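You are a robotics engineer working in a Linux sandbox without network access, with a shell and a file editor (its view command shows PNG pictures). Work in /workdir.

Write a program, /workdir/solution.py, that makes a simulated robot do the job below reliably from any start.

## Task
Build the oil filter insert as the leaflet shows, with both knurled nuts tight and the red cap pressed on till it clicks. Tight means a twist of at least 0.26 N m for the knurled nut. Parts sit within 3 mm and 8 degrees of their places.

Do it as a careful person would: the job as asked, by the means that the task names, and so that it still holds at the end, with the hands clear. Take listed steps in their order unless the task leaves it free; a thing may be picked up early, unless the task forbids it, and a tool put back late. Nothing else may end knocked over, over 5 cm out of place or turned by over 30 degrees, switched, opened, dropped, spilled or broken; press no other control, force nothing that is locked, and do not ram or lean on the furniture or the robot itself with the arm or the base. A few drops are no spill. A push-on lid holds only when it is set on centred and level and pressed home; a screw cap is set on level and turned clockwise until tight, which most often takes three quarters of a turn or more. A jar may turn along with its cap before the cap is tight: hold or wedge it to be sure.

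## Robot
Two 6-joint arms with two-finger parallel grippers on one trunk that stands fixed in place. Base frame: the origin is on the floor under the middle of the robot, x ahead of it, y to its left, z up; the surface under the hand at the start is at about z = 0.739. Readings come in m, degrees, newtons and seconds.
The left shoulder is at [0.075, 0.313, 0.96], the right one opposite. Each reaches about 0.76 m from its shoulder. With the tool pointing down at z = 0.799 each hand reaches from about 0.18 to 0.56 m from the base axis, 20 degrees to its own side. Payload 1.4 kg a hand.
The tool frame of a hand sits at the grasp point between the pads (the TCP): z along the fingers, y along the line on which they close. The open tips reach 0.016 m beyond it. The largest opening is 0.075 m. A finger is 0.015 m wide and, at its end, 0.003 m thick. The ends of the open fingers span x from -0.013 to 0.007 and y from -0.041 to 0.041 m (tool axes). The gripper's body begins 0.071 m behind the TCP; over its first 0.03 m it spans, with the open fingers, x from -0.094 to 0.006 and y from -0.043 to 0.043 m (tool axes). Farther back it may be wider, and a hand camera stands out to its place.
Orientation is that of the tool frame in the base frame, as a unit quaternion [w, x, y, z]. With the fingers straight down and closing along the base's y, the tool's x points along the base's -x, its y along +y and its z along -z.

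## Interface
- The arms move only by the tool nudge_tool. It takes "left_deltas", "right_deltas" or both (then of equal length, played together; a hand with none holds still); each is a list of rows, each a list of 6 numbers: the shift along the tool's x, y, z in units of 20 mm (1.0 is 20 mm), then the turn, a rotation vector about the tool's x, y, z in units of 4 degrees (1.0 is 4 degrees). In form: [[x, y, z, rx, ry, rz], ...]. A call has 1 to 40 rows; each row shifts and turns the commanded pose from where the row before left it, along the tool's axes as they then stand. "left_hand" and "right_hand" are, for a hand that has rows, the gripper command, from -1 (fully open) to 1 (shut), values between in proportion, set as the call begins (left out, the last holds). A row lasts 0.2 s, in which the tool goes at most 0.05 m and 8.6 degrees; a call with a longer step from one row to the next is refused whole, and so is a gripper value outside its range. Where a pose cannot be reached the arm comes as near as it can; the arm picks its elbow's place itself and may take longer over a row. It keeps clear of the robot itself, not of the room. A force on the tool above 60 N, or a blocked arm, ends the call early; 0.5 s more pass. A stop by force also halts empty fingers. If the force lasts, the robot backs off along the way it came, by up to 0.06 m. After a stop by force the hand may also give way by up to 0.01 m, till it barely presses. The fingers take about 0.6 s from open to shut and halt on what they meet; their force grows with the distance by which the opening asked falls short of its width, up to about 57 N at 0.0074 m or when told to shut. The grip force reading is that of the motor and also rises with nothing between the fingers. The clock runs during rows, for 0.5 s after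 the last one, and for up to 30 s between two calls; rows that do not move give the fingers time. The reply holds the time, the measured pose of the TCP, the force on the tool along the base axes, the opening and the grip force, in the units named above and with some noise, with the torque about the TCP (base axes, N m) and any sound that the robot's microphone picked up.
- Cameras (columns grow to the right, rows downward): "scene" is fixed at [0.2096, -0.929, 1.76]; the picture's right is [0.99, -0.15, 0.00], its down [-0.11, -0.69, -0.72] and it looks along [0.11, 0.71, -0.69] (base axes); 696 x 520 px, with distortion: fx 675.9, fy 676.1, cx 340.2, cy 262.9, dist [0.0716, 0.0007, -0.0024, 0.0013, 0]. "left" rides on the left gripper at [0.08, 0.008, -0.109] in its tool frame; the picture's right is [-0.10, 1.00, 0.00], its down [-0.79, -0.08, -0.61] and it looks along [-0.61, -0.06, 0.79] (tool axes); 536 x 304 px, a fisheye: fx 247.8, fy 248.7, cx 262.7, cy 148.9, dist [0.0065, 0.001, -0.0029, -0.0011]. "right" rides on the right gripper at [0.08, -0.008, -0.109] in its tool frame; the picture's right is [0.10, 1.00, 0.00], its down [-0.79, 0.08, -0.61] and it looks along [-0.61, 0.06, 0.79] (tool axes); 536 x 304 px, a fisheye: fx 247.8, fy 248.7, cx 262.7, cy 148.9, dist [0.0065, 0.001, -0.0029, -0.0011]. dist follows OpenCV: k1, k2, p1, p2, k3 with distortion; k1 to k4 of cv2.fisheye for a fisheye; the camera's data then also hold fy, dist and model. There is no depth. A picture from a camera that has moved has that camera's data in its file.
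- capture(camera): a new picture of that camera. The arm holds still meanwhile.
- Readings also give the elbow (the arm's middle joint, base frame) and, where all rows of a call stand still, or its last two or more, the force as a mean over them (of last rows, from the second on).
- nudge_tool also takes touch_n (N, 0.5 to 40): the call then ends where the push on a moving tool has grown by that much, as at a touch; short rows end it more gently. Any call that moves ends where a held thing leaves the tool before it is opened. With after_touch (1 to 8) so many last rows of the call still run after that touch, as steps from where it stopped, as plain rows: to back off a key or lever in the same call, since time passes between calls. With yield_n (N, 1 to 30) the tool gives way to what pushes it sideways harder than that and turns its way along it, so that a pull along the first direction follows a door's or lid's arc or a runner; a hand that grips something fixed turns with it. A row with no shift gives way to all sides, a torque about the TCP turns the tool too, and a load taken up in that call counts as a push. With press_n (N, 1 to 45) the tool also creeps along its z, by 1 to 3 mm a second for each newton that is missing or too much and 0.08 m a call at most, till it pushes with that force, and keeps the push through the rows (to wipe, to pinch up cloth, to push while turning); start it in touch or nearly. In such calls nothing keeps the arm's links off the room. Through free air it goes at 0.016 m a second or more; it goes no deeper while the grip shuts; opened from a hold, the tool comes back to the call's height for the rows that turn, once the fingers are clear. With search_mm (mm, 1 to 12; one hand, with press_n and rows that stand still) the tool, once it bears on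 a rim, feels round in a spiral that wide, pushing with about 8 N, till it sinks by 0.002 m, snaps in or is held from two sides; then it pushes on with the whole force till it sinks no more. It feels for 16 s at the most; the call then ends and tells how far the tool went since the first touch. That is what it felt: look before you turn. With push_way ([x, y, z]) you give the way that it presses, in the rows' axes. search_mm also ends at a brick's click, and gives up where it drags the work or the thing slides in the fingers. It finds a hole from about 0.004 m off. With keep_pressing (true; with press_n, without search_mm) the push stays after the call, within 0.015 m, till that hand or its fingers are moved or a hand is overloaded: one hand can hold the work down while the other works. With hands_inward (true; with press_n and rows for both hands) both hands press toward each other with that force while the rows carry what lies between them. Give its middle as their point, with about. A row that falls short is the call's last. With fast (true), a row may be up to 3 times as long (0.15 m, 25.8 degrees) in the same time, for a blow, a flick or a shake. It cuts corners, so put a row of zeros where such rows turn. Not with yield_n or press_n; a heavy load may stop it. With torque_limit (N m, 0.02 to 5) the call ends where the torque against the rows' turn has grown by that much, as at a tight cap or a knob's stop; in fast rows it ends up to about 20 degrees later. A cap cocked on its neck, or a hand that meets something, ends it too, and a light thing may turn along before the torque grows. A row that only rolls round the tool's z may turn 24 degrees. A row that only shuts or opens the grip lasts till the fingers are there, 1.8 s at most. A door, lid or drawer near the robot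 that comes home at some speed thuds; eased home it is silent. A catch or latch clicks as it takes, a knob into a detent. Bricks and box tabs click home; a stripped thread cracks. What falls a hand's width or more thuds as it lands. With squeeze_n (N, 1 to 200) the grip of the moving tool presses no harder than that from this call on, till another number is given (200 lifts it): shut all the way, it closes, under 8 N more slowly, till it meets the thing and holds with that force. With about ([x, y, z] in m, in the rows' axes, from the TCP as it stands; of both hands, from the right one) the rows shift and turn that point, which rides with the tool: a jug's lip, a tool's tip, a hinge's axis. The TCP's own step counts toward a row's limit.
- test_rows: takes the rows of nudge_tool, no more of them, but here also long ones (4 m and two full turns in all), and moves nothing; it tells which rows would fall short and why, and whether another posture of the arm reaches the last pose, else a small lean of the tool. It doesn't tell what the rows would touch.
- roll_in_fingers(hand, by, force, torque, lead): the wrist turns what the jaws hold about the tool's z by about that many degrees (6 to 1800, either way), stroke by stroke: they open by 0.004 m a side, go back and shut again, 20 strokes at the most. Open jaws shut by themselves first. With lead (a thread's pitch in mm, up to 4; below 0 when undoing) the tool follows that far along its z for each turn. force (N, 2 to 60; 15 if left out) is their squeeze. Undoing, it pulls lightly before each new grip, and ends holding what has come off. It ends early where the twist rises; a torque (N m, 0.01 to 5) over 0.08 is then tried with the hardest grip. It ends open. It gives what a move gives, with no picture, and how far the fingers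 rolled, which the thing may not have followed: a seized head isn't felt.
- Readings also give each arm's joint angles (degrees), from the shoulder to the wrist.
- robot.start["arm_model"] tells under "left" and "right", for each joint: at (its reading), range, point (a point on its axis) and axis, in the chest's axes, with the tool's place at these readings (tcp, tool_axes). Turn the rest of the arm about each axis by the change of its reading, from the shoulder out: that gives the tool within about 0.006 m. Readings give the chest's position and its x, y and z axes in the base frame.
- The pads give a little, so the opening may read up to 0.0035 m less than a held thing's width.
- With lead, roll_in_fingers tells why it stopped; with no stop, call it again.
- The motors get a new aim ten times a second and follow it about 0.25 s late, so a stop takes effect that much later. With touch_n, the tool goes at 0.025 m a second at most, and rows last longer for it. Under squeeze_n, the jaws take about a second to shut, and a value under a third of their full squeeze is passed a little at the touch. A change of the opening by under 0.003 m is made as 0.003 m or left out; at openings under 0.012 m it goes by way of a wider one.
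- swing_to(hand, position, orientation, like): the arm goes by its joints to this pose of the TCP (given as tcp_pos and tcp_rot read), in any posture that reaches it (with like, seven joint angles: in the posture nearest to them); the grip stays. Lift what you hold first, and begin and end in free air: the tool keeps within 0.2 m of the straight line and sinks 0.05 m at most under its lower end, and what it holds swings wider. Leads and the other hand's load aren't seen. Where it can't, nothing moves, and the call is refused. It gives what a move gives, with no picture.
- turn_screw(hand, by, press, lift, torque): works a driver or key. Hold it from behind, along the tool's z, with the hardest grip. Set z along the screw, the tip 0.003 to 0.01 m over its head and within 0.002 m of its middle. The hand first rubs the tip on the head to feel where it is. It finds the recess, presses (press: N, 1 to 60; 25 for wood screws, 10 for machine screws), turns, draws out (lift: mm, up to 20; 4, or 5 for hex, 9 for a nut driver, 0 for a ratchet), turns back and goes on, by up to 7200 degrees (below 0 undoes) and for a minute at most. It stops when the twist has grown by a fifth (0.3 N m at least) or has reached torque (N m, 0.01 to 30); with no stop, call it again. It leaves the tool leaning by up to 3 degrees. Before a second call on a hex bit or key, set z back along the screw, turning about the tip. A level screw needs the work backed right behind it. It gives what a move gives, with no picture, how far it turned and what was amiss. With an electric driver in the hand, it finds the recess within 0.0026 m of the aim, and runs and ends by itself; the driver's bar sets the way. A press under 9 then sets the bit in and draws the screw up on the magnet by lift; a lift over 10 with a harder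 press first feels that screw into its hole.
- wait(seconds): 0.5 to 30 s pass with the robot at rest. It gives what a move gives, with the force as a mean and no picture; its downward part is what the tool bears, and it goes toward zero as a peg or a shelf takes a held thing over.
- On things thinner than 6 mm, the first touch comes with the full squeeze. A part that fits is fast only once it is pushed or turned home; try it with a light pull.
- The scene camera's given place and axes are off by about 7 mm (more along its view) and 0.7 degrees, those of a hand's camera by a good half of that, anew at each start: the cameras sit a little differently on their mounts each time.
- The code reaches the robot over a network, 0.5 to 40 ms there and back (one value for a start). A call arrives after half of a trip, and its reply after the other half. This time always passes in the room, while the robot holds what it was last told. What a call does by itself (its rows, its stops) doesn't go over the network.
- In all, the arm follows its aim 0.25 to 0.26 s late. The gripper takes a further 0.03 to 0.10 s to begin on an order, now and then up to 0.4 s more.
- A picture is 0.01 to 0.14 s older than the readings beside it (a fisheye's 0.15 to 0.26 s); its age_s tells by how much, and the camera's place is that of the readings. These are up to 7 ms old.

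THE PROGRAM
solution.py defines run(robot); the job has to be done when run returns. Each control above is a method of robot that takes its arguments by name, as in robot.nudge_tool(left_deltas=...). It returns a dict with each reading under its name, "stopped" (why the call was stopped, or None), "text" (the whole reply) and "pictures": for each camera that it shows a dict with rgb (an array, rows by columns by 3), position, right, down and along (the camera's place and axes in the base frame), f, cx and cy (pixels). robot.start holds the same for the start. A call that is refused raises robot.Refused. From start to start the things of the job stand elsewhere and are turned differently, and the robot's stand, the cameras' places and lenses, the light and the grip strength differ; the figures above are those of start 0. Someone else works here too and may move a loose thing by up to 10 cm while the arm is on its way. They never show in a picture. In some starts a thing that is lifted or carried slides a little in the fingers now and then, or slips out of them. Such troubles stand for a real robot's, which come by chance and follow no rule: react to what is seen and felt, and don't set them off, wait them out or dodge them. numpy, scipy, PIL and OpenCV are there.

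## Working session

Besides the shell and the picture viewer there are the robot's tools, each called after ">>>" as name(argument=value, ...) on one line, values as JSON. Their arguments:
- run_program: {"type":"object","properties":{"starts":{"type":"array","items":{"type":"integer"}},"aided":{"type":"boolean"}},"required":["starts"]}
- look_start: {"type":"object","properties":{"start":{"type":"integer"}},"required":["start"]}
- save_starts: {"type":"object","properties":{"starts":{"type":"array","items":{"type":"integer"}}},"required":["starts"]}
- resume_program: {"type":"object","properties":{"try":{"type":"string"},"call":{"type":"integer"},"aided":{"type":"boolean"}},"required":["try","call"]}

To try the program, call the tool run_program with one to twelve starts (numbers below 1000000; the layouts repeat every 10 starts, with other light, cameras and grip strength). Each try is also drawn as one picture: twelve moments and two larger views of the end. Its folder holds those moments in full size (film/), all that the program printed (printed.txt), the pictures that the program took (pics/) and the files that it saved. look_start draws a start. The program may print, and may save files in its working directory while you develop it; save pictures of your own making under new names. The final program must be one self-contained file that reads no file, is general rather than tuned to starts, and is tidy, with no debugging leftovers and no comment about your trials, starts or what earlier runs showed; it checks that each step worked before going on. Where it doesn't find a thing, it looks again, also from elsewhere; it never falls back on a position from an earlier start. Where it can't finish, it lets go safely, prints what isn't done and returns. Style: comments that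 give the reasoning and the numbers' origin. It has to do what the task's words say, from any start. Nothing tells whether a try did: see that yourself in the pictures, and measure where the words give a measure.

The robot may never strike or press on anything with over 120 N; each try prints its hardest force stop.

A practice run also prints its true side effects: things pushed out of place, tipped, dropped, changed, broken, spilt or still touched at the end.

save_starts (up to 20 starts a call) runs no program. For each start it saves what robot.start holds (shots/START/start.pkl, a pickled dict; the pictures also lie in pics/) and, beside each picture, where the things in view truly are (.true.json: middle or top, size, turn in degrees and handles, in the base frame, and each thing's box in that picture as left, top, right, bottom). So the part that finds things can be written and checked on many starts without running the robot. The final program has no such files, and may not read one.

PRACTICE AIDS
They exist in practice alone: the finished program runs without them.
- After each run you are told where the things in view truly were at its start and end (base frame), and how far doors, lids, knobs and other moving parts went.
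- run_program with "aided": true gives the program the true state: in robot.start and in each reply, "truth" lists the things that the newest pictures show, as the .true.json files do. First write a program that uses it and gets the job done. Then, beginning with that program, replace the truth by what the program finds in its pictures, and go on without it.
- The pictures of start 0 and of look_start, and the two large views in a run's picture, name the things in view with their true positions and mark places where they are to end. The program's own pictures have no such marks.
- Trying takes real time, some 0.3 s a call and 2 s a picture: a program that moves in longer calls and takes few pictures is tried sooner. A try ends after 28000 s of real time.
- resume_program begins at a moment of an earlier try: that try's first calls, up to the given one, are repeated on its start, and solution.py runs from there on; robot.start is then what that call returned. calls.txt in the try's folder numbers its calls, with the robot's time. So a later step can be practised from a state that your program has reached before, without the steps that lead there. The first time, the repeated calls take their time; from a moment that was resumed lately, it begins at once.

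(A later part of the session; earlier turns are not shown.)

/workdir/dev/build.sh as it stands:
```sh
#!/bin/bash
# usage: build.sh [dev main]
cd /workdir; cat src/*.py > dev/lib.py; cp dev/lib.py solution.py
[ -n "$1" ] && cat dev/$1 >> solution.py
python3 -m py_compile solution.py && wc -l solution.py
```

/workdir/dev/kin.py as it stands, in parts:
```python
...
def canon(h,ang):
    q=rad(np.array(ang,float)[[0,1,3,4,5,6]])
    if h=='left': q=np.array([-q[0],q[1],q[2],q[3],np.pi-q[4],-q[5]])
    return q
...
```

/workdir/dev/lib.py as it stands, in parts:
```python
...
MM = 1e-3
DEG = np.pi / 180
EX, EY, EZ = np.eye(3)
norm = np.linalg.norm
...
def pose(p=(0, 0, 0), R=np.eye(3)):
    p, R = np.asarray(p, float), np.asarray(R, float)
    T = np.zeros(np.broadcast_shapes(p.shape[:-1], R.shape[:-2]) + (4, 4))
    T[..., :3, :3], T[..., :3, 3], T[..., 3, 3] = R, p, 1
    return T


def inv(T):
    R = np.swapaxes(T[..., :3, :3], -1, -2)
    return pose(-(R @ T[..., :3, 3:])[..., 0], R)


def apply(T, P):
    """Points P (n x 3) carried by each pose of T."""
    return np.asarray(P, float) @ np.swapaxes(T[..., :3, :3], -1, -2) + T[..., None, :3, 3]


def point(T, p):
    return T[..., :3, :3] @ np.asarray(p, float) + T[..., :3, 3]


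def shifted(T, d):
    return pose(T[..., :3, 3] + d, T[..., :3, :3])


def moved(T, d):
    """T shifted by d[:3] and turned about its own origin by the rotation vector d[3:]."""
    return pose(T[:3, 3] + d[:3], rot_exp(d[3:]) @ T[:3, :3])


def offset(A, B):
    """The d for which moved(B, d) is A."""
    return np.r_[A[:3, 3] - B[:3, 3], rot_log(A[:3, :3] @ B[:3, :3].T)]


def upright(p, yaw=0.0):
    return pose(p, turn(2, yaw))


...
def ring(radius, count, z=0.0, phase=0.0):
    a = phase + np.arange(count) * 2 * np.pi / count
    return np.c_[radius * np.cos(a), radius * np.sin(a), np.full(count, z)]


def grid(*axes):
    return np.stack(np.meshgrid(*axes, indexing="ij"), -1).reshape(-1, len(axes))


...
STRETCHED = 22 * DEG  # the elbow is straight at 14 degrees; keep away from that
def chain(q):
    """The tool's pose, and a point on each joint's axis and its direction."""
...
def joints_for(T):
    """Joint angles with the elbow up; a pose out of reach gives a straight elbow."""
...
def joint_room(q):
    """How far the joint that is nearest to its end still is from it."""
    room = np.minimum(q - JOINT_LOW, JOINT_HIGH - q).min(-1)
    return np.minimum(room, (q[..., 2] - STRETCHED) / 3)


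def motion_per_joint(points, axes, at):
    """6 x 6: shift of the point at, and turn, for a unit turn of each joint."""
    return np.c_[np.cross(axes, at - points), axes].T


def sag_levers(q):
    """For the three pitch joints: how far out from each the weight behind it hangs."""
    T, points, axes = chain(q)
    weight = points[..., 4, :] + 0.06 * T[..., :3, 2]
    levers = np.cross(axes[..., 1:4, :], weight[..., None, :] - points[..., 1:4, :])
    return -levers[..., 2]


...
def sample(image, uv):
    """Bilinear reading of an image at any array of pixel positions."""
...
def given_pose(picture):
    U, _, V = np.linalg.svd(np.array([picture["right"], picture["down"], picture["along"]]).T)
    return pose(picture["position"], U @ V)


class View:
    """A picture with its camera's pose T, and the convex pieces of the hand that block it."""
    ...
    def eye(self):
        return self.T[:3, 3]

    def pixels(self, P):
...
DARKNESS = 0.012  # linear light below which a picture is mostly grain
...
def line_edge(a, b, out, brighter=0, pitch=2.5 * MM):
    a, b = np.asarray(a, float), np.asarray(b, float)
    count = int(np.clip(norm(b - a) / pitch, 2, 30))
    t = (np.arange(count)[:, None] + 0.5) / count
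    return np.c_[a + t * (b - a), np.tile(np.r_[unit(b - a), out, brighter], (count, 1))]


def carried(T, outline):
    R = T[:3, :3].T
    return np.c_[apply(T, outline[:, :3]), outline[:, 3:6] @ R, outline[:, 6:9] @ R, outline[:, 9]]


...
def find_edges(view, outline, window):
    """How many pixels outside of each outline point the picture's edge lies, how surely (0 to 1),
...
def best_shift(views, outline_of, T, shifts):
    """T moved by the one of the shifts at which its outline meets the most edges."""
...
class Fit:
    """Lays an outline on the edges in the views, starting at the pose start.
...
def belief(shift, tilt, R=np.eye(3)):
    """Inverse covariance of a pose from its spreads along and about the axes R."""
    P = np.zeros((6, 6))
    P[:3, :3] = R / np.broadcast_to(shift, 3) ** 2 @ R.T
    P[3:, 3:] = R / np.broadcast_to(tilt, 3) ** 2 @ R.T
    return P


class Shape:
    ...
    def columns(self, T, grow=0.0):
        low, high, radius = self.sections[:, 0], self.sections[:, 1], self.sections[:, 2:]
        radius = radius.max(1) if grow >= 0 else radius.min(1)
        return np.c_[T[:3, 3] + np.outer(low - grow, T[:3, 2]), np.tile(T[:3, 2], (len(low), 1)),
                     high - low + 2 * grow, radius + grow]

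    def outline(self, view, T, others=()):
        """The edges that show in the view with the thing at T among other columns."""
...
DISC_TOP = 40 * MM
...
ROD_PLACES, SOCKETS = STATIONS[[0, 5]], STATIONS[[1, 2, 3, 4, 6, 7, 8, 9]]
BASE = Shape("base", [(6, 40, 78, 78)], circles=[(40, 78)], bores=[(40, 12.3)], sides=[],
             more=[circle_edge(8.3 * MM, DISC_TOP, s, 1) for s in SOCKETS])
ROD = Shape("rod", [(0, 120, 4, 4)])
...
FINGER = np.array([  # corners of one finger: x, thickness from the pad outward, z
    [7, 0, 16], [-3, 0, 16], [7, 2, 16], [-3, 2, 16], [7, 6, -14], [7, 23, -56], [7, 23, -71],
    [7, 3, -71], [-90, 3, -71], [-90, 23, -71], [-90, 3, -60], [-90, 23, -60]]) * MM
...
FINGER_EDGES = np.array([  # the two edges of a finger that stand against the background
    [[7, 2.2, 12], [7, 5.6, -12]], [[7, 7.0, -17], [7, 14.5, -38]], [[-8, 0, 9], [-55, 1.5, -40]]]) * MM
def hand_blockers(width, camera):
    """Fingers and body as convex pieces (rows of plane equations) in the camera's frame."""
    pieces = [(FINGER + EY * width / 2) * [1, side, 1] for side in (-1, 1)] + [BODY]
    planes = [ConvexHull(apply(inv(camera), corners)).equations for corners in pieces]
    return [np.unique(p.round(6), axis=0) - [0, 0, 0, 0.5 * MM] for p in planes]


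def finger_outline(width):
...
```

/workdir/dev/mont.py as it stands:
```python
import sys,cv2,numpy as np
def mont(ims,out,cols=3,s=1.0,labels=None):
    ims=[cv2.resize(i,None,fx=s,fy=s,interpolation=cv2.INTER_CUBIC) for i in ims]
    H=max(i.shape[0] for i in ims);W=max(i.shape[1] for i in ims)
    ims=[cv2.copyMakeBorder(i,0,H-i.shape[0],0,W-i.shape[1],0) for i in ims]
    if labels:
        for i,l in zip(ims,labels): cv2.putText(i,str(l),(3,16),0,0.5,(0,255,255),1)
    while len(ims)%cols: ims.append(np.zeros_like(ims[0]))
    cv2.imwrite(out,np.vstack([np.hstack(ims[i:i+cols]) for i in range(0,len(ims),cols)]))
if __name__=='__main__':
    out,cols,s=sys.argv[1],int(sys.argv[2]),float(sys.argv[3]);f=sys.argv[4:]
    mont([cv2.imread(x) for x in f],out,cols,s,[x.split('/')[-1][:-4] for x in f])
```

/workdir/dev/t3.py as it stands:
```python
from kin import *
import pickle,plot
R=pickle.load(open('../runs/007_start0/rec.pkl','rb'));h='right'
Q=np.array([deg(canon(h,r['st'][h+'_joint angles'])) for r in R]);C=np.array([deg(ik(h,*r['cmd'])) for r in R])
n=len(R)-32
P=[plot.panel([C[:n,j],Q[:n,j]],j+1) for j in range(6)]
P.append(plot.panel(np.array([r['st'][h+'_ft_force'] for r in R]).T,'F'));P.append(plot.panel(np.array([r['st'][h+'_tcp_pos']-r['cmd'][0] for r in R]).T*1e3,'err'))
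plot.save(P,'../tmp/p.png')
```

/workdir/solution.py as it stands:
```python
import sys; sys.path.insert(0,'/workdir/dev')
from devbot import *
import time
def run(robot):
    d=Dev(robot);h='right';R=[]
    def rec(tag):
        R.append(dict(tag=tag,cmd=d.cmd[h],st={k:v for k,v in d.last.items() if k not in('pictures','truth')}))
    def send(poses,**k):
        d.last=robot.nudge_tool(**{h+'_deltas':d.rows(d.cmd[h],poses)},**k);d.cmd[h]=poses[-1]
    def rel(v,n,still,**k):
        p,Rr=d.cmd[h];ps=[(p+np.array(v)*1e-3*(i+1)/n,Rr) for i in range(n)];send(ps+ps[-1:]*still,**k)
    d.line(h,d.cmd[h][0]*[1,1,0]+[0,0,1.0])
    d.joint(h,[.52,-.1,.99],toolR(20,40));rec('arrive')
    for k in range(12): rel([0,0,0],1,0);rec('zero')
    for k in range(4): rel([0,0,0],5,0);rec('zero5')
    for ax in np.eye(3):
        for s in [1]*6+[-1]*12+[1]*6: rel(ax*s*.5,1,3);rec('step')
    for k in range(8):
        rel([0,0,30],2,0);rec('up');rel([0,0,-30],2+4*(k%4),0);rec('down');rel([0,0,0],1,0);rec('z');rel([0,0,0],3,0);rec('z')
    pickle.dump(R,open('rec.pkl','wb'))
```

>>> run_program(starts=[0])

```text
start 0: the program ran to its end; ended at 156 s after 122 calls; force stops 0; side effects: none; picture: runs/007_start0/film.png
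truly, at the start (base frame, m): filter candle middle [0.41, 0.287, 0.811], turned -86.0 degrees; filter candle middle [0.465, 0.291, 0.811], turned -86.0 degrees; filter candle middle [0.414, 0.231, 0.811], turned -86.0 degrees; filter candle middle [0.47, 0.235, 0.811], turned -86.0 degrees; filter candle middle [0.38, -0.123, 0.811], turned -89.0 degrees; filter candle middle [0.436, -0.122, 0.811], turned -89.0 degrees; filter candle middle [0.381, -0.179, 0.811], turned -89.0 degrees; filter candle middle [0.437, -0.178, 0.811], turned -89.0 degrees; distance tube middle [0.312, 0.464, 0.821], turned -84.0 degrees; distance tube middle [0.324, 0.348, 0.821], turned -84.0 degrees; bronze bush middle [0.312, 0.239, 0.754], turned -147.0 degrees; drive shaft middle [0.318, 0.406, 0.826], turned -84.0 degrees; top plate middle [0.48, -0.3, 0.75], turned -93.0 degrees; gear wheel middle [0.312, 0.013, 0.746], turned 176.0 degrees; retaining cap middle [0.409, 0.397, 0.747], turned -70.0 degrees; knurled nut middle [0.315, -0.076, 0.747], turned -8.0 degrees
truly, at the end (base frame, m): filter candle middle [0.41, 0.287, 0.811], turned -86.0 degrees; filter candle middle [0.465, 0.291, 0.811], turned -86.0 degrees; filter candle middle [0.414, 0.231, 0.811], turned -86.0 degrees; filter candle middle [0.47, 0.235, 0.811], turned -86.0 degrees; filter candle middle [0.38, -0.123, 0.811], turned -89.0 degrees; filter candle middle [0.436, -0.122, 0.811], turned -89.0 degrees; filter candle middle [0.381, -0.179, 0.811], turned -89.0 degrees; filter candle middle [0.437, -0.178, 0.811], turned -89.0 degrees; distance tube middle [0.312, 0.464, 0.821], turned -84.0 degrees; distance tube middle [0.324, 0.348, 0.821], turned -84.0 degrees; bronze bush middle [0.312,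 0.239, 0.754], turned -147.0 degrees; drive shaft middle [0.318, 0.406, 0.826], turned -84.0 degrees; top plate middle [0.48, -0.3, 0.75], turned -93.0 degrees; gear wheel middle [0.312, 0.013, 0.746], turned 176.0 degrees; retaining cap middle [0.409, 0.397, 0.747], turned -70.0 degrees; knurled nut middle [0.315, -0.076, 0.747], turned -8.0 degrees
right cmd [ 0.3967 -0.2997  1.    ] err mm [-0.9  0.1  0.3] deg [0.   0.   0.11] q [ 0.2 25.2 69.1 86.1 90.2 -0.1] F [-0.7, -0.3, -0.9] [-0.02, -0.02, 0.04] w 0.0749 None
right cmd [ 0.52 -0.1   0.99] err mm [-0.5  0.7  0.2] deg [0.1  0.24 0.15] q [24.1 24.5 78.7 37.1 92.4  3.2] F [6.1, 2.4, 1.0] [0.0, -0.02, -0.01] w 0.0749 None
```

```bash
cd /workdir/dev; sed -i 's/006_start0/007_start0/; s/n=len(R)-12/n=len(R)-32/' t3.py; python3 t3.py
```

```text
(no output)
```

View /workdir/tmp/p.png

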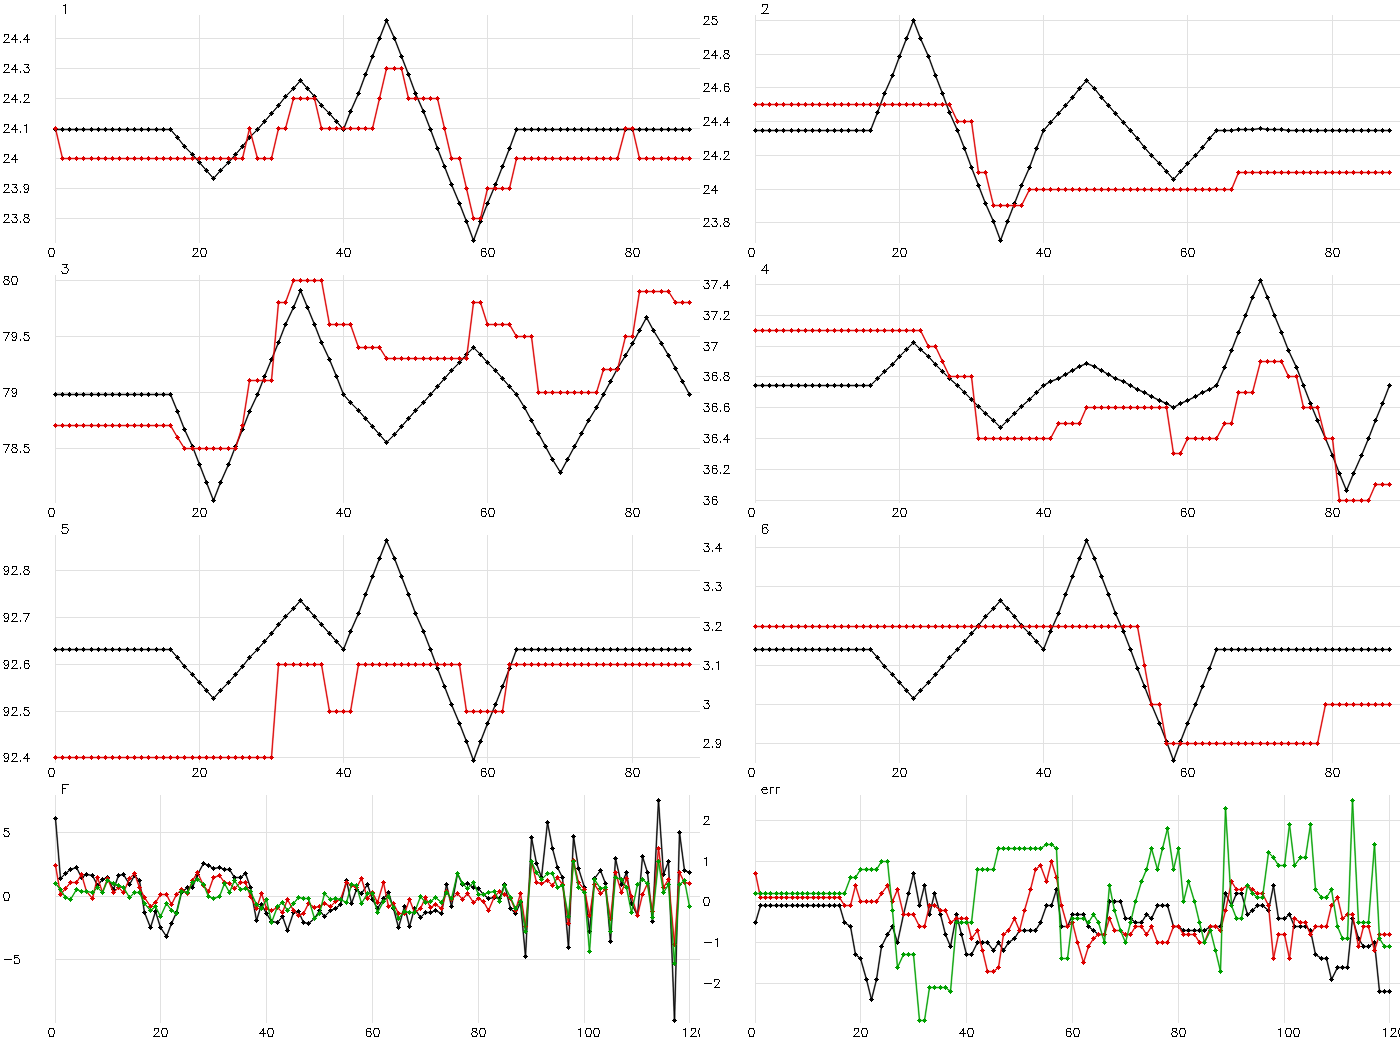

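```bash
cd /workdir
cat > src/e_model.py <<'E'

# ---------------------------------------------------------------- calibration

class ArmModel:
    """Where an arm's tool and camera truly are in the world, given its joint readings.

    Unknown are the arm's stand (6), the zero of each joint (6), the camera's place on the tool (6)
    and the sag of the pitch joints (3). They are fitted to sightings of the base and the fingers.
    """
    SPREAD = np.r_[[60 * MM] * 2, 12 * MM, [0.5 * DEG] * 2, 6 * DEG, [3 * DEG] * 6,
                   [5 * MM] * 3, [0.6 * DEG] * 3, [1.5 * DEG] * 3]
    PLAY = 0.07 * DEG  # what stays unexplained at each joint, from one posture to the next

    def __init__(self, stand, mount):
        self.given_stand, self.given_mount = stand, mount
        self.x, self.sightings, self.fingers = np.zeros(21), [], []
        self.trim, self.trim_at = np.zeros(6), np.zeros(6)
        self.solve()

    def bend(self, q):
        """True joint angles less their readings. The trim only holds near where it was seen."""
        bend = self.x[6:12] + self.trim * np.exp(-((q - self.trim_at) ** 2).sum(-1, keepdims=True)
                                                 / (12 * DEG) ** 2)
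        bend[..., 1:4] += self.x[18:] * sag_levers(q)
        return bend

    def links(self, q):
        T, points, axes = chain(q + self.bend(q))
        return self.stand @ T, apply(self.stand, points), axes @ self.stand[:3, :3].T

    def tool(self, q):
        return self.links(q)[0]

    def camera(self, q):
        return self.tool(q) @ self.mount

    def joints(self, T):
        """The readings at which the tool is at T, and the room that the joints then have."""
        true = joints_for(inv(self.stand) @ T)
        q = true - self.bend(true - self.x[6:12])
        return q, np.minimum(joint_room(q), (true[..., 2] - STRETCHED) / 3)

    def rates(self, q):
        """How the base would seem to move with each unknown (6 x 21), and the covariance of
        that motion which comes from the joints' play."""
        T, points, axes = self.links(q)
        joints = motion_per_joint(points, axes, 0)
        frames = ((np.eye(3), self.stand[:3, 3]), (T[:3, :3], point(T, self.mount[:3, 3])))
        stand, mount = (np.c_[np.vstack([R, 0 * R]), motion_per_joint(at, R.T, 0)] for R, at in frames)
        J = np.c_[stand, joints, mount, joints[:, 1:4] * sag_levers(q)]
        return J, joints @ joints.T * self.PLAY ** 2

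    def base_belief(self, q):
        J, play = self.rates(q)
        return np.linalg.inv(J @ self.covariance @ J.T + 2 * play + np.eye(6) * 1e-8)

    def add_base(self, q, camera, fit):
        self.sightings.append((q, inv(camera) @ fit.T, fit.H, fit.g))
        self.solve()

    def add_fingers(self, camera, fit):
        self.fingers.append((inv(camera) @ fit.T, fit.H, fit.g))
        self.solve()

    def solve(self):
        self.trim = np.zeros(6)
        for _ in range(3):
            self.stand = moved(self.given_stand, self.x[:6])
            self.mount = moved(self.given_mount, self.x[12:18])
            A = np.diag(self.SPREAD ** -2)
            b = A @ self.x
            for seen, H, g in self.fingers:
                J = np.c_[np.zeros((6, 12)), np.eye(6), np.zeros((6, 3))]
                J[:3, 15:18] = np.cross(np.eye(3), -self.mount[:3, 3]).T
                soft = np.linalg.inv(np.eye(6) + H @ FINGER_DOUBT)
                A += J.T @ soft @ H @ J
                b += J.T @ soft @ (H @ offset(self.mount @ seen, np.eye(4)) + g)
            for q, seen, H, g in self.sightings:
                J, play = self.rates(q)
                soft = np.linalg.inv(np.eye(6) + H @ play)
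                pull = soft @ (H @ offset(self.camera(q) @ seen, np.eye(4)) + g)
                A += J.T @ soft @ H @ J
                b += J.T @ pull
            self.covariance = np.linalg.inv(A)
            self.x = self.x - self.covariance @ b
        if self.sightings:
            self.trim, self.trim_at = -self.PLAY ** 2 * J[:, 6:12].T @ pull, q


FINGER_DOUBT = np.diag(np.r_[0.3 * MM, 0.2 * MM, 0.7 * MM, [0.25 * DEG] * 3] ** 2)


def coarse_base(view, reach):
    """The base's rough pose, at most reach from the world's origin, by its nine dark holes."""
    holes = np.c_[np.vstack([SOCKETS, [0, 0]]), np.full(9, DISC_TOP)]
    radii = np.array([0, 1, 1, 1, 1]) * np.r_[[12.5] * 8, 20][:, None] * MM
    spots = holes[:, None] + radii[..., None] * ring(1.0, 4)[[0, 0, 1, 2, 3]]
    side = np.arange(-reach, reach + MM, 3 * MM)
    shifts = grid(side, side, [0.0])
    grey = cv2.GaussianBlur(view.light.mean(2), (0, 0), 1.2) + DARKNESS
    best = (-np.inf, None)
    for yaw, nearer in itertools.product(np.arange(-15, 16, 5) * DEG, (-0.08, 0, 0.08)):
        T = upright(nearer * view.eye, yaw)
        light = sample(grey, view.pixels(apply(T, spots) + shifts[:, None, None]))
        score = np.clip(1 - light[..., 0] / np.sort(light[..., 1:])[..., 1], -0.5, 1).mean(1)
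        if score.max() > best[0]:
            best = (score.max(), shifted(T, shifts[score.argmax()]))
    return best[1]
E
cat > dev/t4.py <<'E'
import os;os.environ['OMP_NUM_THREADS']='1'
import lib,time
from lib import *
import pickle
from kin import canon
np.set_printoptions(precision=2,suppress=True,linewidth=200)
def readT(d,h):
    q=d[h+'_tcp_rot'];return pose(d[h+'_tcp_pos'],Rotation.from_quat([*q[1:],q[0]]).as_matrix())
def joints(st,h):
    q=canon(h,st[h+'_joint angles']);T,p,a=chain(q);J=motion_per_joint(p,a,T[:3,3]);r=offset(shifted(readT(st,h),-np.array([.06,.3*(1 if h=='left' else -1),.96])),T)
    S=np.diag(np.r_[[.1*MM]*3,[.04*DEG]*3]**2)/(.035*DEG)**2
    return q+J.T@np.linalg.solve(J@J.T+S,r)
SC=np.r_[[1e3]*3,[1/DEG]*3]
OUT={}
for s in (0,1,3):
  L=[l for l in pickle.load(open(f'../runs/005_start{s}/log.pkl','rb')) if l['tag']=='base']
  for h in('left','right'):
    LL=[l for l in L if l['cam']==h];l=LL[0]
    m=ArmModel(pose(np.array([.06,.3*(1 if h=='left' else -1),.96])-[.53,.07,.737]),inv(readT(l['state'],h))@given_pose(l['pic']))
    E=[]
    for i,l in enumerate(LL):
        t=time.time();q=joints(l['state'],h);v=View(l['pic'],m.camera(q),hand_blockers(.075,m.mount))
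        P=m.base_belief(q);sd=np.sqrt(np.diag(np.linalg.inv(P)))
        st=coarse_base(v,min(.15,3*sd[:2].max()+.006)) if sd[:3].max()>.002 else np.eye(4)
        rods=lambda T:np.vstack([ROD.columns(T@upright([*r,DISC_TOP]),MM) for r in ROD_PLACES])
        f=Fit([v],lambda view,T:BASE.outline(view,T,rods(T)),np.eye(4),P,start=st,windows=(7,5,3,2,1.5,1.5))
        if f.support>.5:m.add_base(q,v.T,f)
        E.append(offset(f.T,np.eye(4))*SC)
        if i<7 and s==1 or f.support<.75:print(i,'sd',sd*SC,'off',E[-1],'sup %.2f'%f.support,f.count,'t %.2f'%(time.time()-t))
    print(s,h,'rms pred',np.sqrt(np.mean(np.array(E[8:])**2,0)),'\n  stand',m.x[:6]*SC,'zero',m.x[6:12]/DEG,'\n  mount',m.x[12:18]*SC,'sag',m.x[18:]/DEG,'sd mount',np.sqrt(np.diag(m.covariance))[12:18]*SC)
    OUT[s,h]=(m,[l['pic'] for l in LL],[l['state'][h+'_width'] for l in LL])
pickle.dump(OUT,open('../tmp/models.pkl','wb'))
E
dev/build.sh; cd dev; python3 t4.py
```

```text
587 solution.py
0 left rms pred [0.77 0.81 0.48 0.07 0.07 0.1 ] 
  stand [63.5  46.2  -3.78  0.08 -0.37 -3.29] zero [-0.82 -0.48  0.33 -2.5  -1.01 -0.31] 
  mount [-1.03  3.97 -3.39  0.74 -0.12 -0.14] sag [ 1.37 -1.07  1.33] sd mount [0.29 1.24 0.59 0.04 0.04 0.57]
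0 right rms pred [0.71 1.17 0.31 0.09 0.06 0.12] 
  stand [26.81 48.66 -3.86 -0.23 -0.43 -3.64] zero [-0.91 -0.87  0.72 -1.67 -1.44  0.6 ] 
  mount [-0.66  1.08 -0.28 -0.52 -0.47 -0.01] sag [ 1.91 -0.61  1.25] sd mount [0.23 1.23 0.59 0.04 0.04 0.57]
0 sd [75.01 84.56 40.03  3.24  5.25  7.36] off [ 67.08 -69.5    0.97  -0.69  -0.46  -0.97] sup 0.97 319 t 0.84
1 sd [12.98 13.12  8.62  1.36  1.79  0.61] off [ 1.17 -3.83  7.35 -0.09 -1.55 -0.68] sup 0.97 324 t 0.08
2 sd [3.33 2.71 1.77 0.36 0.25 0.19] off [-0.22  2.1   0.08  0.11  0.06  0.24] sup 0.97 317 t 0.03
3 sd [1.74 1.69 1.6  0.22 0.27 0.19] off [ 0.4   0.16 -0.45  0.19 -0.17 -0.21] sup 0.97 325 t 0.02
4 sd [1.27 2.18 1.63 0.23 0.19 0.15] off [-0.27 -1.34  0.94 -0.15 -0.06 -0.02] sup 0.96 330 t 0.03
5 sd [1.5  1.43 1.86 0.18 0.24 0.16] off [-0.7  -0.89  0.52 -0.14 -0.03 -0.08] sup 0.97 311 t 0.02
6 sd [1.43 1.6  1.52 0.15 0.19 0.15] off [ 0.39  0.76  0.23  0.02 -0.05  0.09] sup 0.97 316 t 0.03
1 left rms pred [0.56 1.1  0.47 0.07 0.03 0.11] 
  stand [-70.14  33.49   1.18   0.18  -0.72   3.68] zero [ 0.93 -0.19  0.45  1.03  2.22  2.94] 
  mount [-2.38  1.16 -2.2  -0.1  -0.44  0.08] sag [1.16 0.69 0.98] sd mount [0.27 1.23 0.61 0.04 0.04 0.57]
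0 sd [80.41 87.52 43.44  4.71  4.31  7.17] off [ 55.58 -62.45 -12.52  -2.29   0.98   0.62] sup 0.93 330 t 0.76
1 sd [13.62 13.26  7.7   1.08  2.01  0.76] off [13.32 -6.96  7.82 -1.31 -2.62 -1.08] sup 0.96 283 t 0.08
2 sd [2.55 2.91 2.9  0.28 0.24 0.17] off [-1.25 -3.5  -0.27  0.16  0.06 -0.13] sup 0.96 319 t 0.03
3 sd [2.25 3.54 1.77 0.33 0.29 0.16] off [-1.21  2.33 -0.62  0.13  0.07  0.02] sup 0.98 309 t 0.03
4 sd [3.11 2.52 1.63 0.22 0.32 0.2 ] off [-3.81  6.05  0.44  0.1   0.25  0.23] sup 0.95 329 t 0.03
5 sd [1.23 1.52 1.43 0.18 0.17 0.15] off [ 0.51 -0.96  0.3  -0.05 -0.03 -0.13] sup 0.96 313 t 0.02
6 sd [1.75 1.57 1.53 0.16 0.23 0.18] off [ 1.   -0.29 -0.85  0.12  0.05  0.02] sup 0.95 314 t 0.03
1 right rms pred [0.64 1.08 0.56 0.07 0.06 0.1 ] 
  stand [-32.51  30.41   0.99  -0.44  -0.3    2.91] zero [ 0.73 -0.99  0.73  0.06 -1.32  4.9 ] 
  mount [  3.75  -1.58 -11.29   0.13  -0.42   0.24] sag [ 1.73 -0.31  0.96] sd mount [0.26 1.27 0.43 0.04 0.04 0.57]
3 left rms pred [0.57 0.94 0.44 0.07 0.05 0.11] 
  stand [ 68.36 -42.49   2.39   0.05  -0.61  -2.67] zero [-0.67 -0.11 -0.25 -0.63  1.97  0.25] 
  mount [-0.58  1.34  3.22 -0.24  0.09 -0.03] sag [1.39 0.16 0.3 ] sd mount [0.26 1.24 0.56 0.04 0.04 0.57]
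3 right rms pred [0.87 1.03 0.5  0.06 0.06 0.1 ] 
  stand [ 37.08 -34.84   0.42  -0.32  -0.11  -2.01] zero [-0.5  -1.1   0.34  1.56  5.42 -1.19] 
  mount [ 3.3   1.56 -1.08  0.04 -0.08 -0.1 ] sag [ 1.19 -0.32  1.92] sd mount [0.28 1.28 0.61 0.05 0.05 0.57]
```

```bash
cd /workdir/dev; cat > t5.py <<'E'
import os;os.environ['OMP_NUM_THREADS']='1'
import lib,time
from lib import *
import pickle
from mont import mont
np.set_printoptions(precision=2,suppress=True,linewidth=200)
SC=np.r_[[1e3]*3,[1/DEG]*3]
OUT=pickle.load(open('../tmp/models.pkl','rb'))
lib.FINGER_EDGES[:]=np.array([[[7,1.8,13],[7,5.89,-8]],[[7,6.55,-13],[7,15.13,-34]],[[-8,-0.3,9],[-52,2.2,-36]]])*MM
sh=grid(np.arange(-8,9,1.),np.arange(-8,9,1.),np.arange(-6,7,2.))*MM
for it in range(5):
    D=[];res=[];ims=[]
    for k,(m,pics,ws) in OUT.items():
        V=[View(p,m.mount) for p in pics[::4]];w=np.mean(ws)
        o=lambda view,T:carried(T,finger_outline(w))
        st=best_shift(V[:3],o,np.eye(4),sh)[0]
        C=shifted(np.eye(4),V[0].eye)
        f=Fit(V,lambda view,T:o(view,T@inv(C)),C,belief(5*MM,[.02*DEG,.02*DEG,.5*DEG]),start=st@C);T=f.T@inv(C)
        D.append(np.r_[offset(T,np.eye(4))*SC,f.support])
        for v in V:
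            fo,su,rate=find_edges(v,o(v,T),2.5);fo[su<.5]=np.nan;res.append(fo/abs(rate[:,1])*1e3)
        im=cv2.resize(pics[0]['rgb'][90:260,90:440,::-1],None,fx=2.5,fy=2.5,interpolation=cv2.INTER_CUBIC)
        for u in V[0].pixels(np.vstack([o(0,T)[:,:3]]+[apply(T,(FINGER+EY*w/2)*[1,s,1]) for s in(1,-1)])): cv2.circle(im,tuple(((u-[90,90]+.5)*2.5-.5).round().astype(int).tolist()),1,(0,255,0),-1)
        ims.append(im)
    D=np.array(D)
    m=np.nanmedian(res,0);m=(m[:len(m)//2]+m[len(m)//2:])/2;a=0
    for k,(e,out) in enumerate(zip(lib.FINGER_EDGES,(1,1,-1))):
        n=len(line_edge(e[0],e[1],EY,1,1.5*MM));t=(np.arange(n)+.5)/n;c=np.polyfit(t,m[a:a+n],1)
        if it==4: print(m[a:a+n])
        a+=n;e[0,1]+=out*c[1]*MM;e[1,1]+=out*(c[0]+c[1])*MM
    if it in(0,4):print(D)
    lib.FINGER_EDGES[...,[0,2]]+=D.mean(0)[[0,2]]*MM
    print(lib.FINGER_EDGES.ravel()*1e3,D.mean(0))
mont(ims,'../tmp/m.png',2)
E
python3 t5.py
```

```text
[[ 0.12  0.25 -0.49  0.02  0.01 -0.1   0.92]
 [ 0.16 -0.03 -0.52  0.    0.01  0.14  0.93]
 [ 0.17  0.31  0.61  0.01  0.01  0.03  0.89]
 [-0.17 -0.14 -0.23 -0.01  0.01 -0.44  0.84]
 [ 0.13  0.4  -1.94  0.01  0.01  0.27  0.94]
 [ 0.03 -0.34  0.16 -0.    0.   -0.02  0.89]]
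[  7.07   1.98  12.6    7.07   5.93  -8.4    7.07   6.44 -13.4    7.07  15.13 -34.4   -7.93  -0.62   8.6  -51.93   2.55 -36.4 ] [ 0.07  0.07 -0.4   0.01  0.01 -0.02  0.9 ]
[  7.05   2.    12.63   7.05   5.93  -8.37   7.05   6.44 -13.37   7.05  15.12 -34.37  -7.95  -0.62   8.63 -51.95   2.56 -36.37] [-0.03  0.1   0.04  0.01  0.    0.03  0.9 ]
[  7.04   2.01  12.66   7.04   5.93  -8.34   7.04   6.44 -13.34   7.04  15.12 -34.34  -7.96  -0.61   8.66 -51.96   2.56 -36.34] [-0.01  0.1   0.03  0.01  0.    0.03  0.9 ]
[  7.02   2.01  12.69   7.02   5.93  -8.31   7.02   6.44 -13.31   7.02  15.12 -34.31  -7.98  -0.6    8.69 -51.98   2.57 -36.31] [-0.01  0.1   0.03  0.01  0.    0.03  0.9 ]
[-0.28  0.04  0.11  0.07  0.07  0.03  0.03  0.05  0.05  0.02 -0.01 -0.03 -0.06 -0.04]
[ 0.21 -0.   -0.05 -0.05 -0.04 -0.11 -0.06 -0.   -0.01  0.02 -0.    0.03  0.    0.03  0.03]
[-0.33 -0.27 -0.2  -0.12 -0.04  0.06  0.11  0.11  0.15  0.11  0.12  0.11  0.14  0.09  0.09  0.06  0.1   0.06  0.05  0.02 -0.   -0.01 -0.01 -0.05 -0.05 -0.07 -0.06 -0.12 -0.12 -0.14]
[[-0.    0.33  0.05  0.03 -0.    0.07  0.93]
 [ 0.07 -0.1  -0.06 -0.01  0.    0.01  0.93]
 [ 0.13  0.4   0.88  0.02  0.    0.2   0.9 ]
 [-0.24 -0.11  0.18 -0.01  0.01 -0.39  0.84]
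 [-0.    0.51 -1.39  0.03 -0.    0.49  0.94]
 [-0.03 -0.45  0.51 -0.02 -0.01 -0.23  0.89]]
[  7.01   2.01  12.72   7.01   5.94  -8.28   7.01   6.45 -13.28   7.01  15.12 -34.28  -7.99  -0.59   8.72 -51.99   2.58 -36.28] [-0.01  0.1   0.03  0.01  0.    0.03  0.9 ]
```

View /workdir/tmp/m.png

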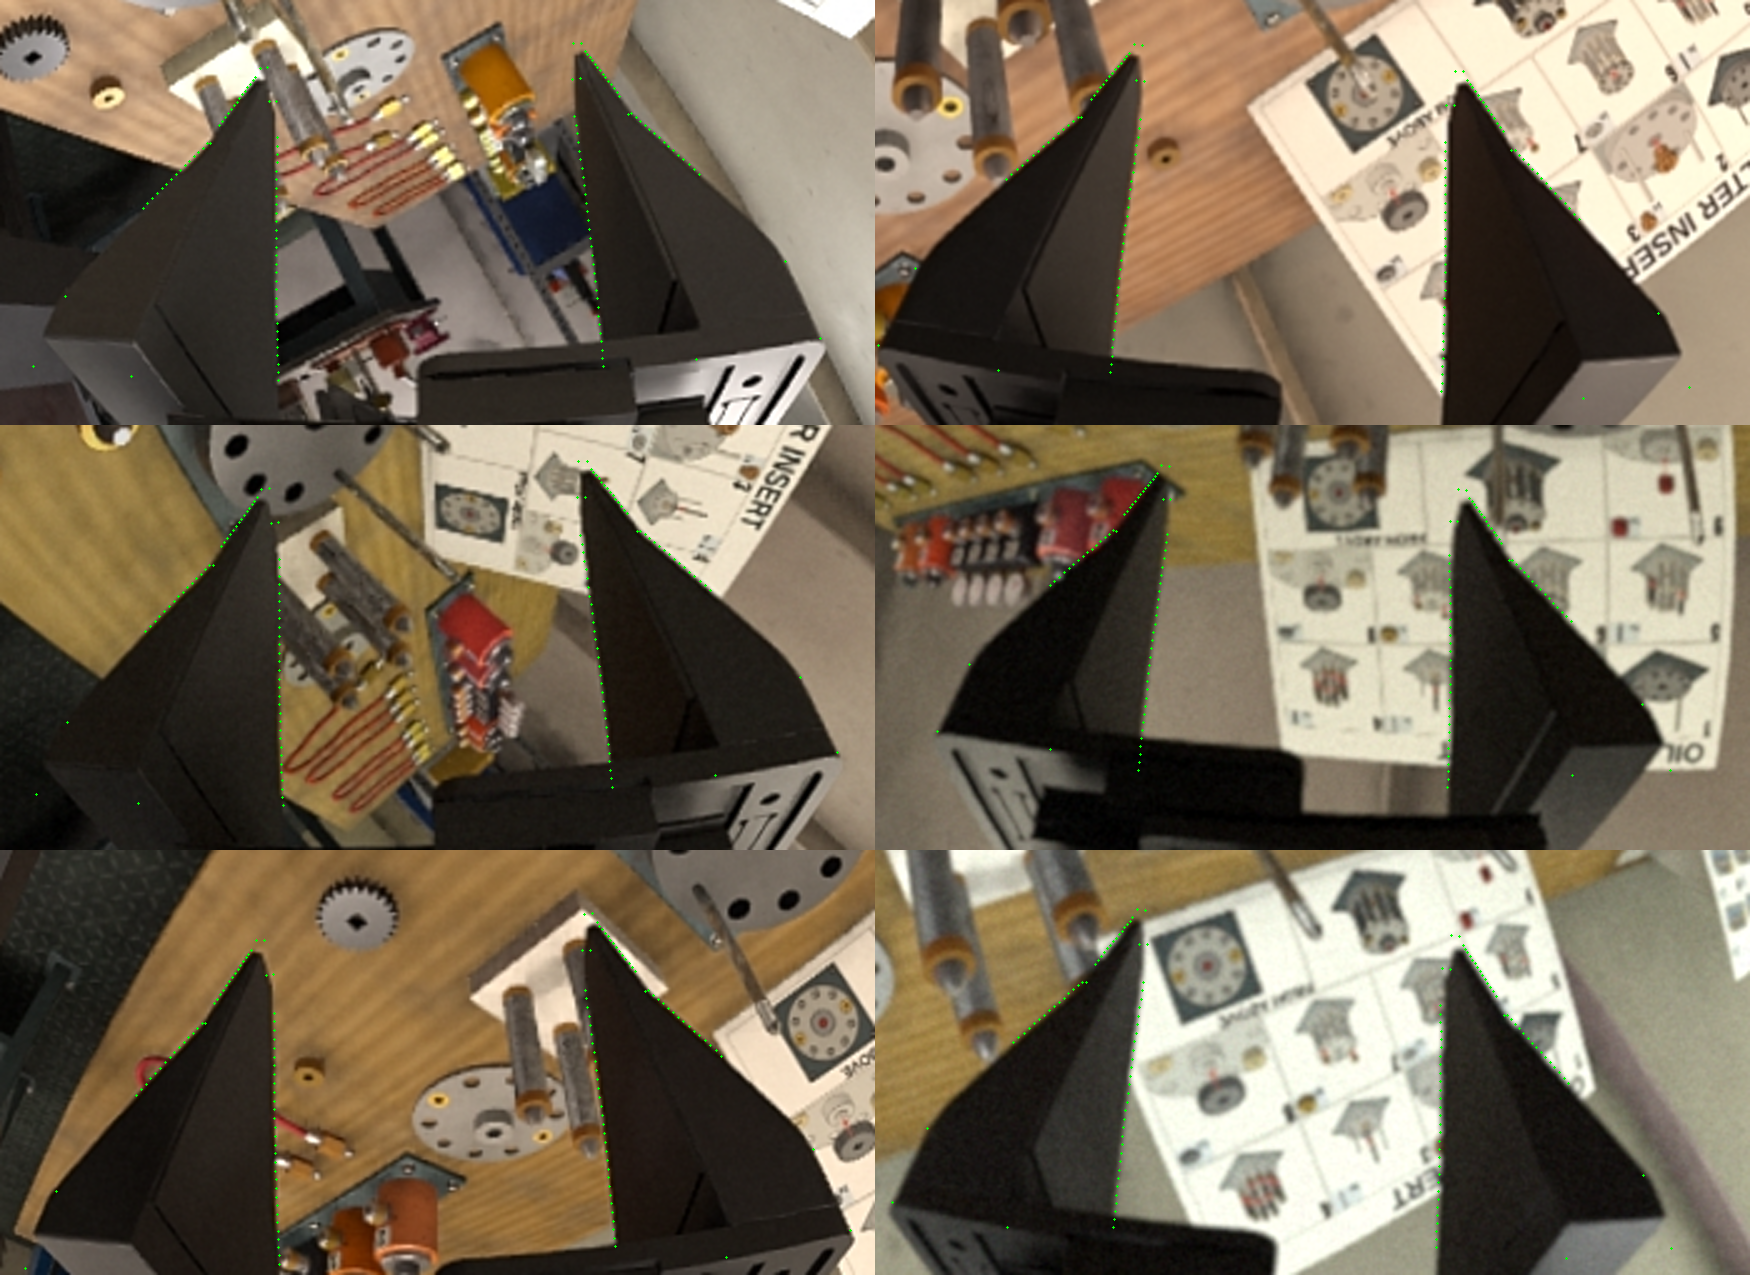

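```bash
cd /workdir; cat > src/d_hand.py <<'E'

# ---------------------------------------------------------------- the hand
# Tool frame, mm. The spans are those of the robot's description; the fingers' taper, the
# camera's stalk and the motor were measured in pictures of one hand taken by the other.

OPEN = 75 * MM
FINGER = np.array([  # corners of one finger: x, thickness from the pad outward, z
    [4, 0, 16], [-3, -0.6, 16], [4, 2, 16], [-3, 2, 16], [7, 0, 8], [7, 3, 8], [7, 23, -54],
    [7, 23, -66], [7, 3, -66], [-90, 3, -66], [-90, 23, -66], [-90, 3, -60], [-90, 23, -60]]) * MM
BODY = grid([-94, 7], [-43, 43], [-60, -125]) * MM
FINGER_EDGES = np.array([  # the edges of a finger that the hand's camera sees against the room
    [[7, 2.4, 11], [7, 5.9, -8]], [[7, 6.6, -14], [7, 15.1, -34]], [[-8, -0.6, 9], [-52, 2.6, -36]]]) * MM


def hand_blockers(width, camera):
    """Fingers and body as convex pieces (rows of plane equations) in the camera's frame."""
    pieces = [(FINGER + EY * width / 2) * [1, side, 1] for side in (-1, 1)] + [BODY]
    planes = [ConvexHull(apply(inv(camera), corners)).equations for corners in pieces]
    return [np.unique(p.round(6), axis=0) - [0, 0, 0, 0.5 * MM] for p in planes]


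def finger_outline(width):
    edges = []
    for side in (-1, 1):
        for (a, b), out in zip(FINGER_EDGES, (1, 1, -1)):
            a, b = ((p + EY * width / 2) * [1, side, 1] for p in (a, b))
            edges.append(line_edge(a, b, EY * side * out, 1, 1.5 * MM))
    return np.vstack(edges)


# For clearance the hand is a set of balls: rows of x, y, z and radius.

def ball_row(a, b, radius, count):
    return np.c_[np.linspace(a, b, count), np.full(count, radius)]


FINGER_BALLS = np.vstack([  # z, thickness there, and the x of both edges
    ball_row([front - t / 2, t / 2, z], [back + t / 2, t / 2, z], t / 2, count)
    for z, t, front, back, count in [
        (14.5, 3, 5, -4, 2), (9, 3.2, 7, -9, 3), (2, 4.4, 7, -16, 4), (-6, 5.8, 7, -24, 5),
        (-15, 7.5, 7, -33, 5), (-25, 11, 7, -43, 5), (-36, 16, 7, -56, 5), (-52, 23, 7, -85, 6)]]) * MM
BODY_BALLS = np.vstack(
    [ball_row([1, -38, z], [1, 38, z], 6, 7) for z in (-70, -95)]                    # the rail's edges
    + [ball_row([x, -28, -84], [x, 28, -84], 18, 3) for x in (-15, -46, -78)]        # the rail
    + [ball_row([-44, 0, -120], [-44, 0, -170], 38, 3),                              # the motors
       ball_row([0, 0, -122], [66, 0, -122], 11, 5),                                 # the stalk
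       ball_row([88, -8, -120], [88, 8, -120], 22, 2)]) * MM                         # the camera


def hand_balls(width):
    finger = FINGER_BALLS + [0, width / 2, 0, 0]
    return np.vstack([finger, finger * [1, -1, 1, 1], BODY_BALLS])
E
dev/build.sh; cd dev; cat > t6.py <<'E'
exec(open('t4.py').read().split('OUT={}')[0])
from mont import mont
OUT=pickle.load(open('../tmp/models.pkl','rb'))
L=[l for l in pickle.load(open(f'../runs/005_start0/log.pkl','rb')) if l['tag']=='grip' and l['cam']=='right']
ims=[]
for l in L:
    v=View(l['pic'],OUT[0,'right'][0].camera(joints(l['state'],'right')));T=OUT[0,'left'][0].tool(joints(l['state'],'left'))
    B=hand_balls(l['state']['left_width']);P=apply(T,B[:,:3])
    im=(np.clip(l['pic']['rgb'][...,::-1]/255.,0,1)**.5*255).astype(np.uint8);im=cv2.resize(im,None,fx=3,fy=3,interpolation=cv2.INTER_CUBIC)
    U=v.pixels(P)*3+1
    for u,p,r in zip(U,P,B[:,3]): cv2.circle(im,tuple(u.round().astype(int).tolist()),int(3*248*r/norm(p-v.eye)),(0,255,0),1)
    c=np.clip(U.mean(0).astype(int),[450,350],[1608-450,912-350]);ims.append(im[c[1]-350:c[1]+350,c[0]-450:c[0]+450])
mont(ims,'../tmp/m.png',2,.9)
E
python3 t6.py
```

```text
610 solution.py
```

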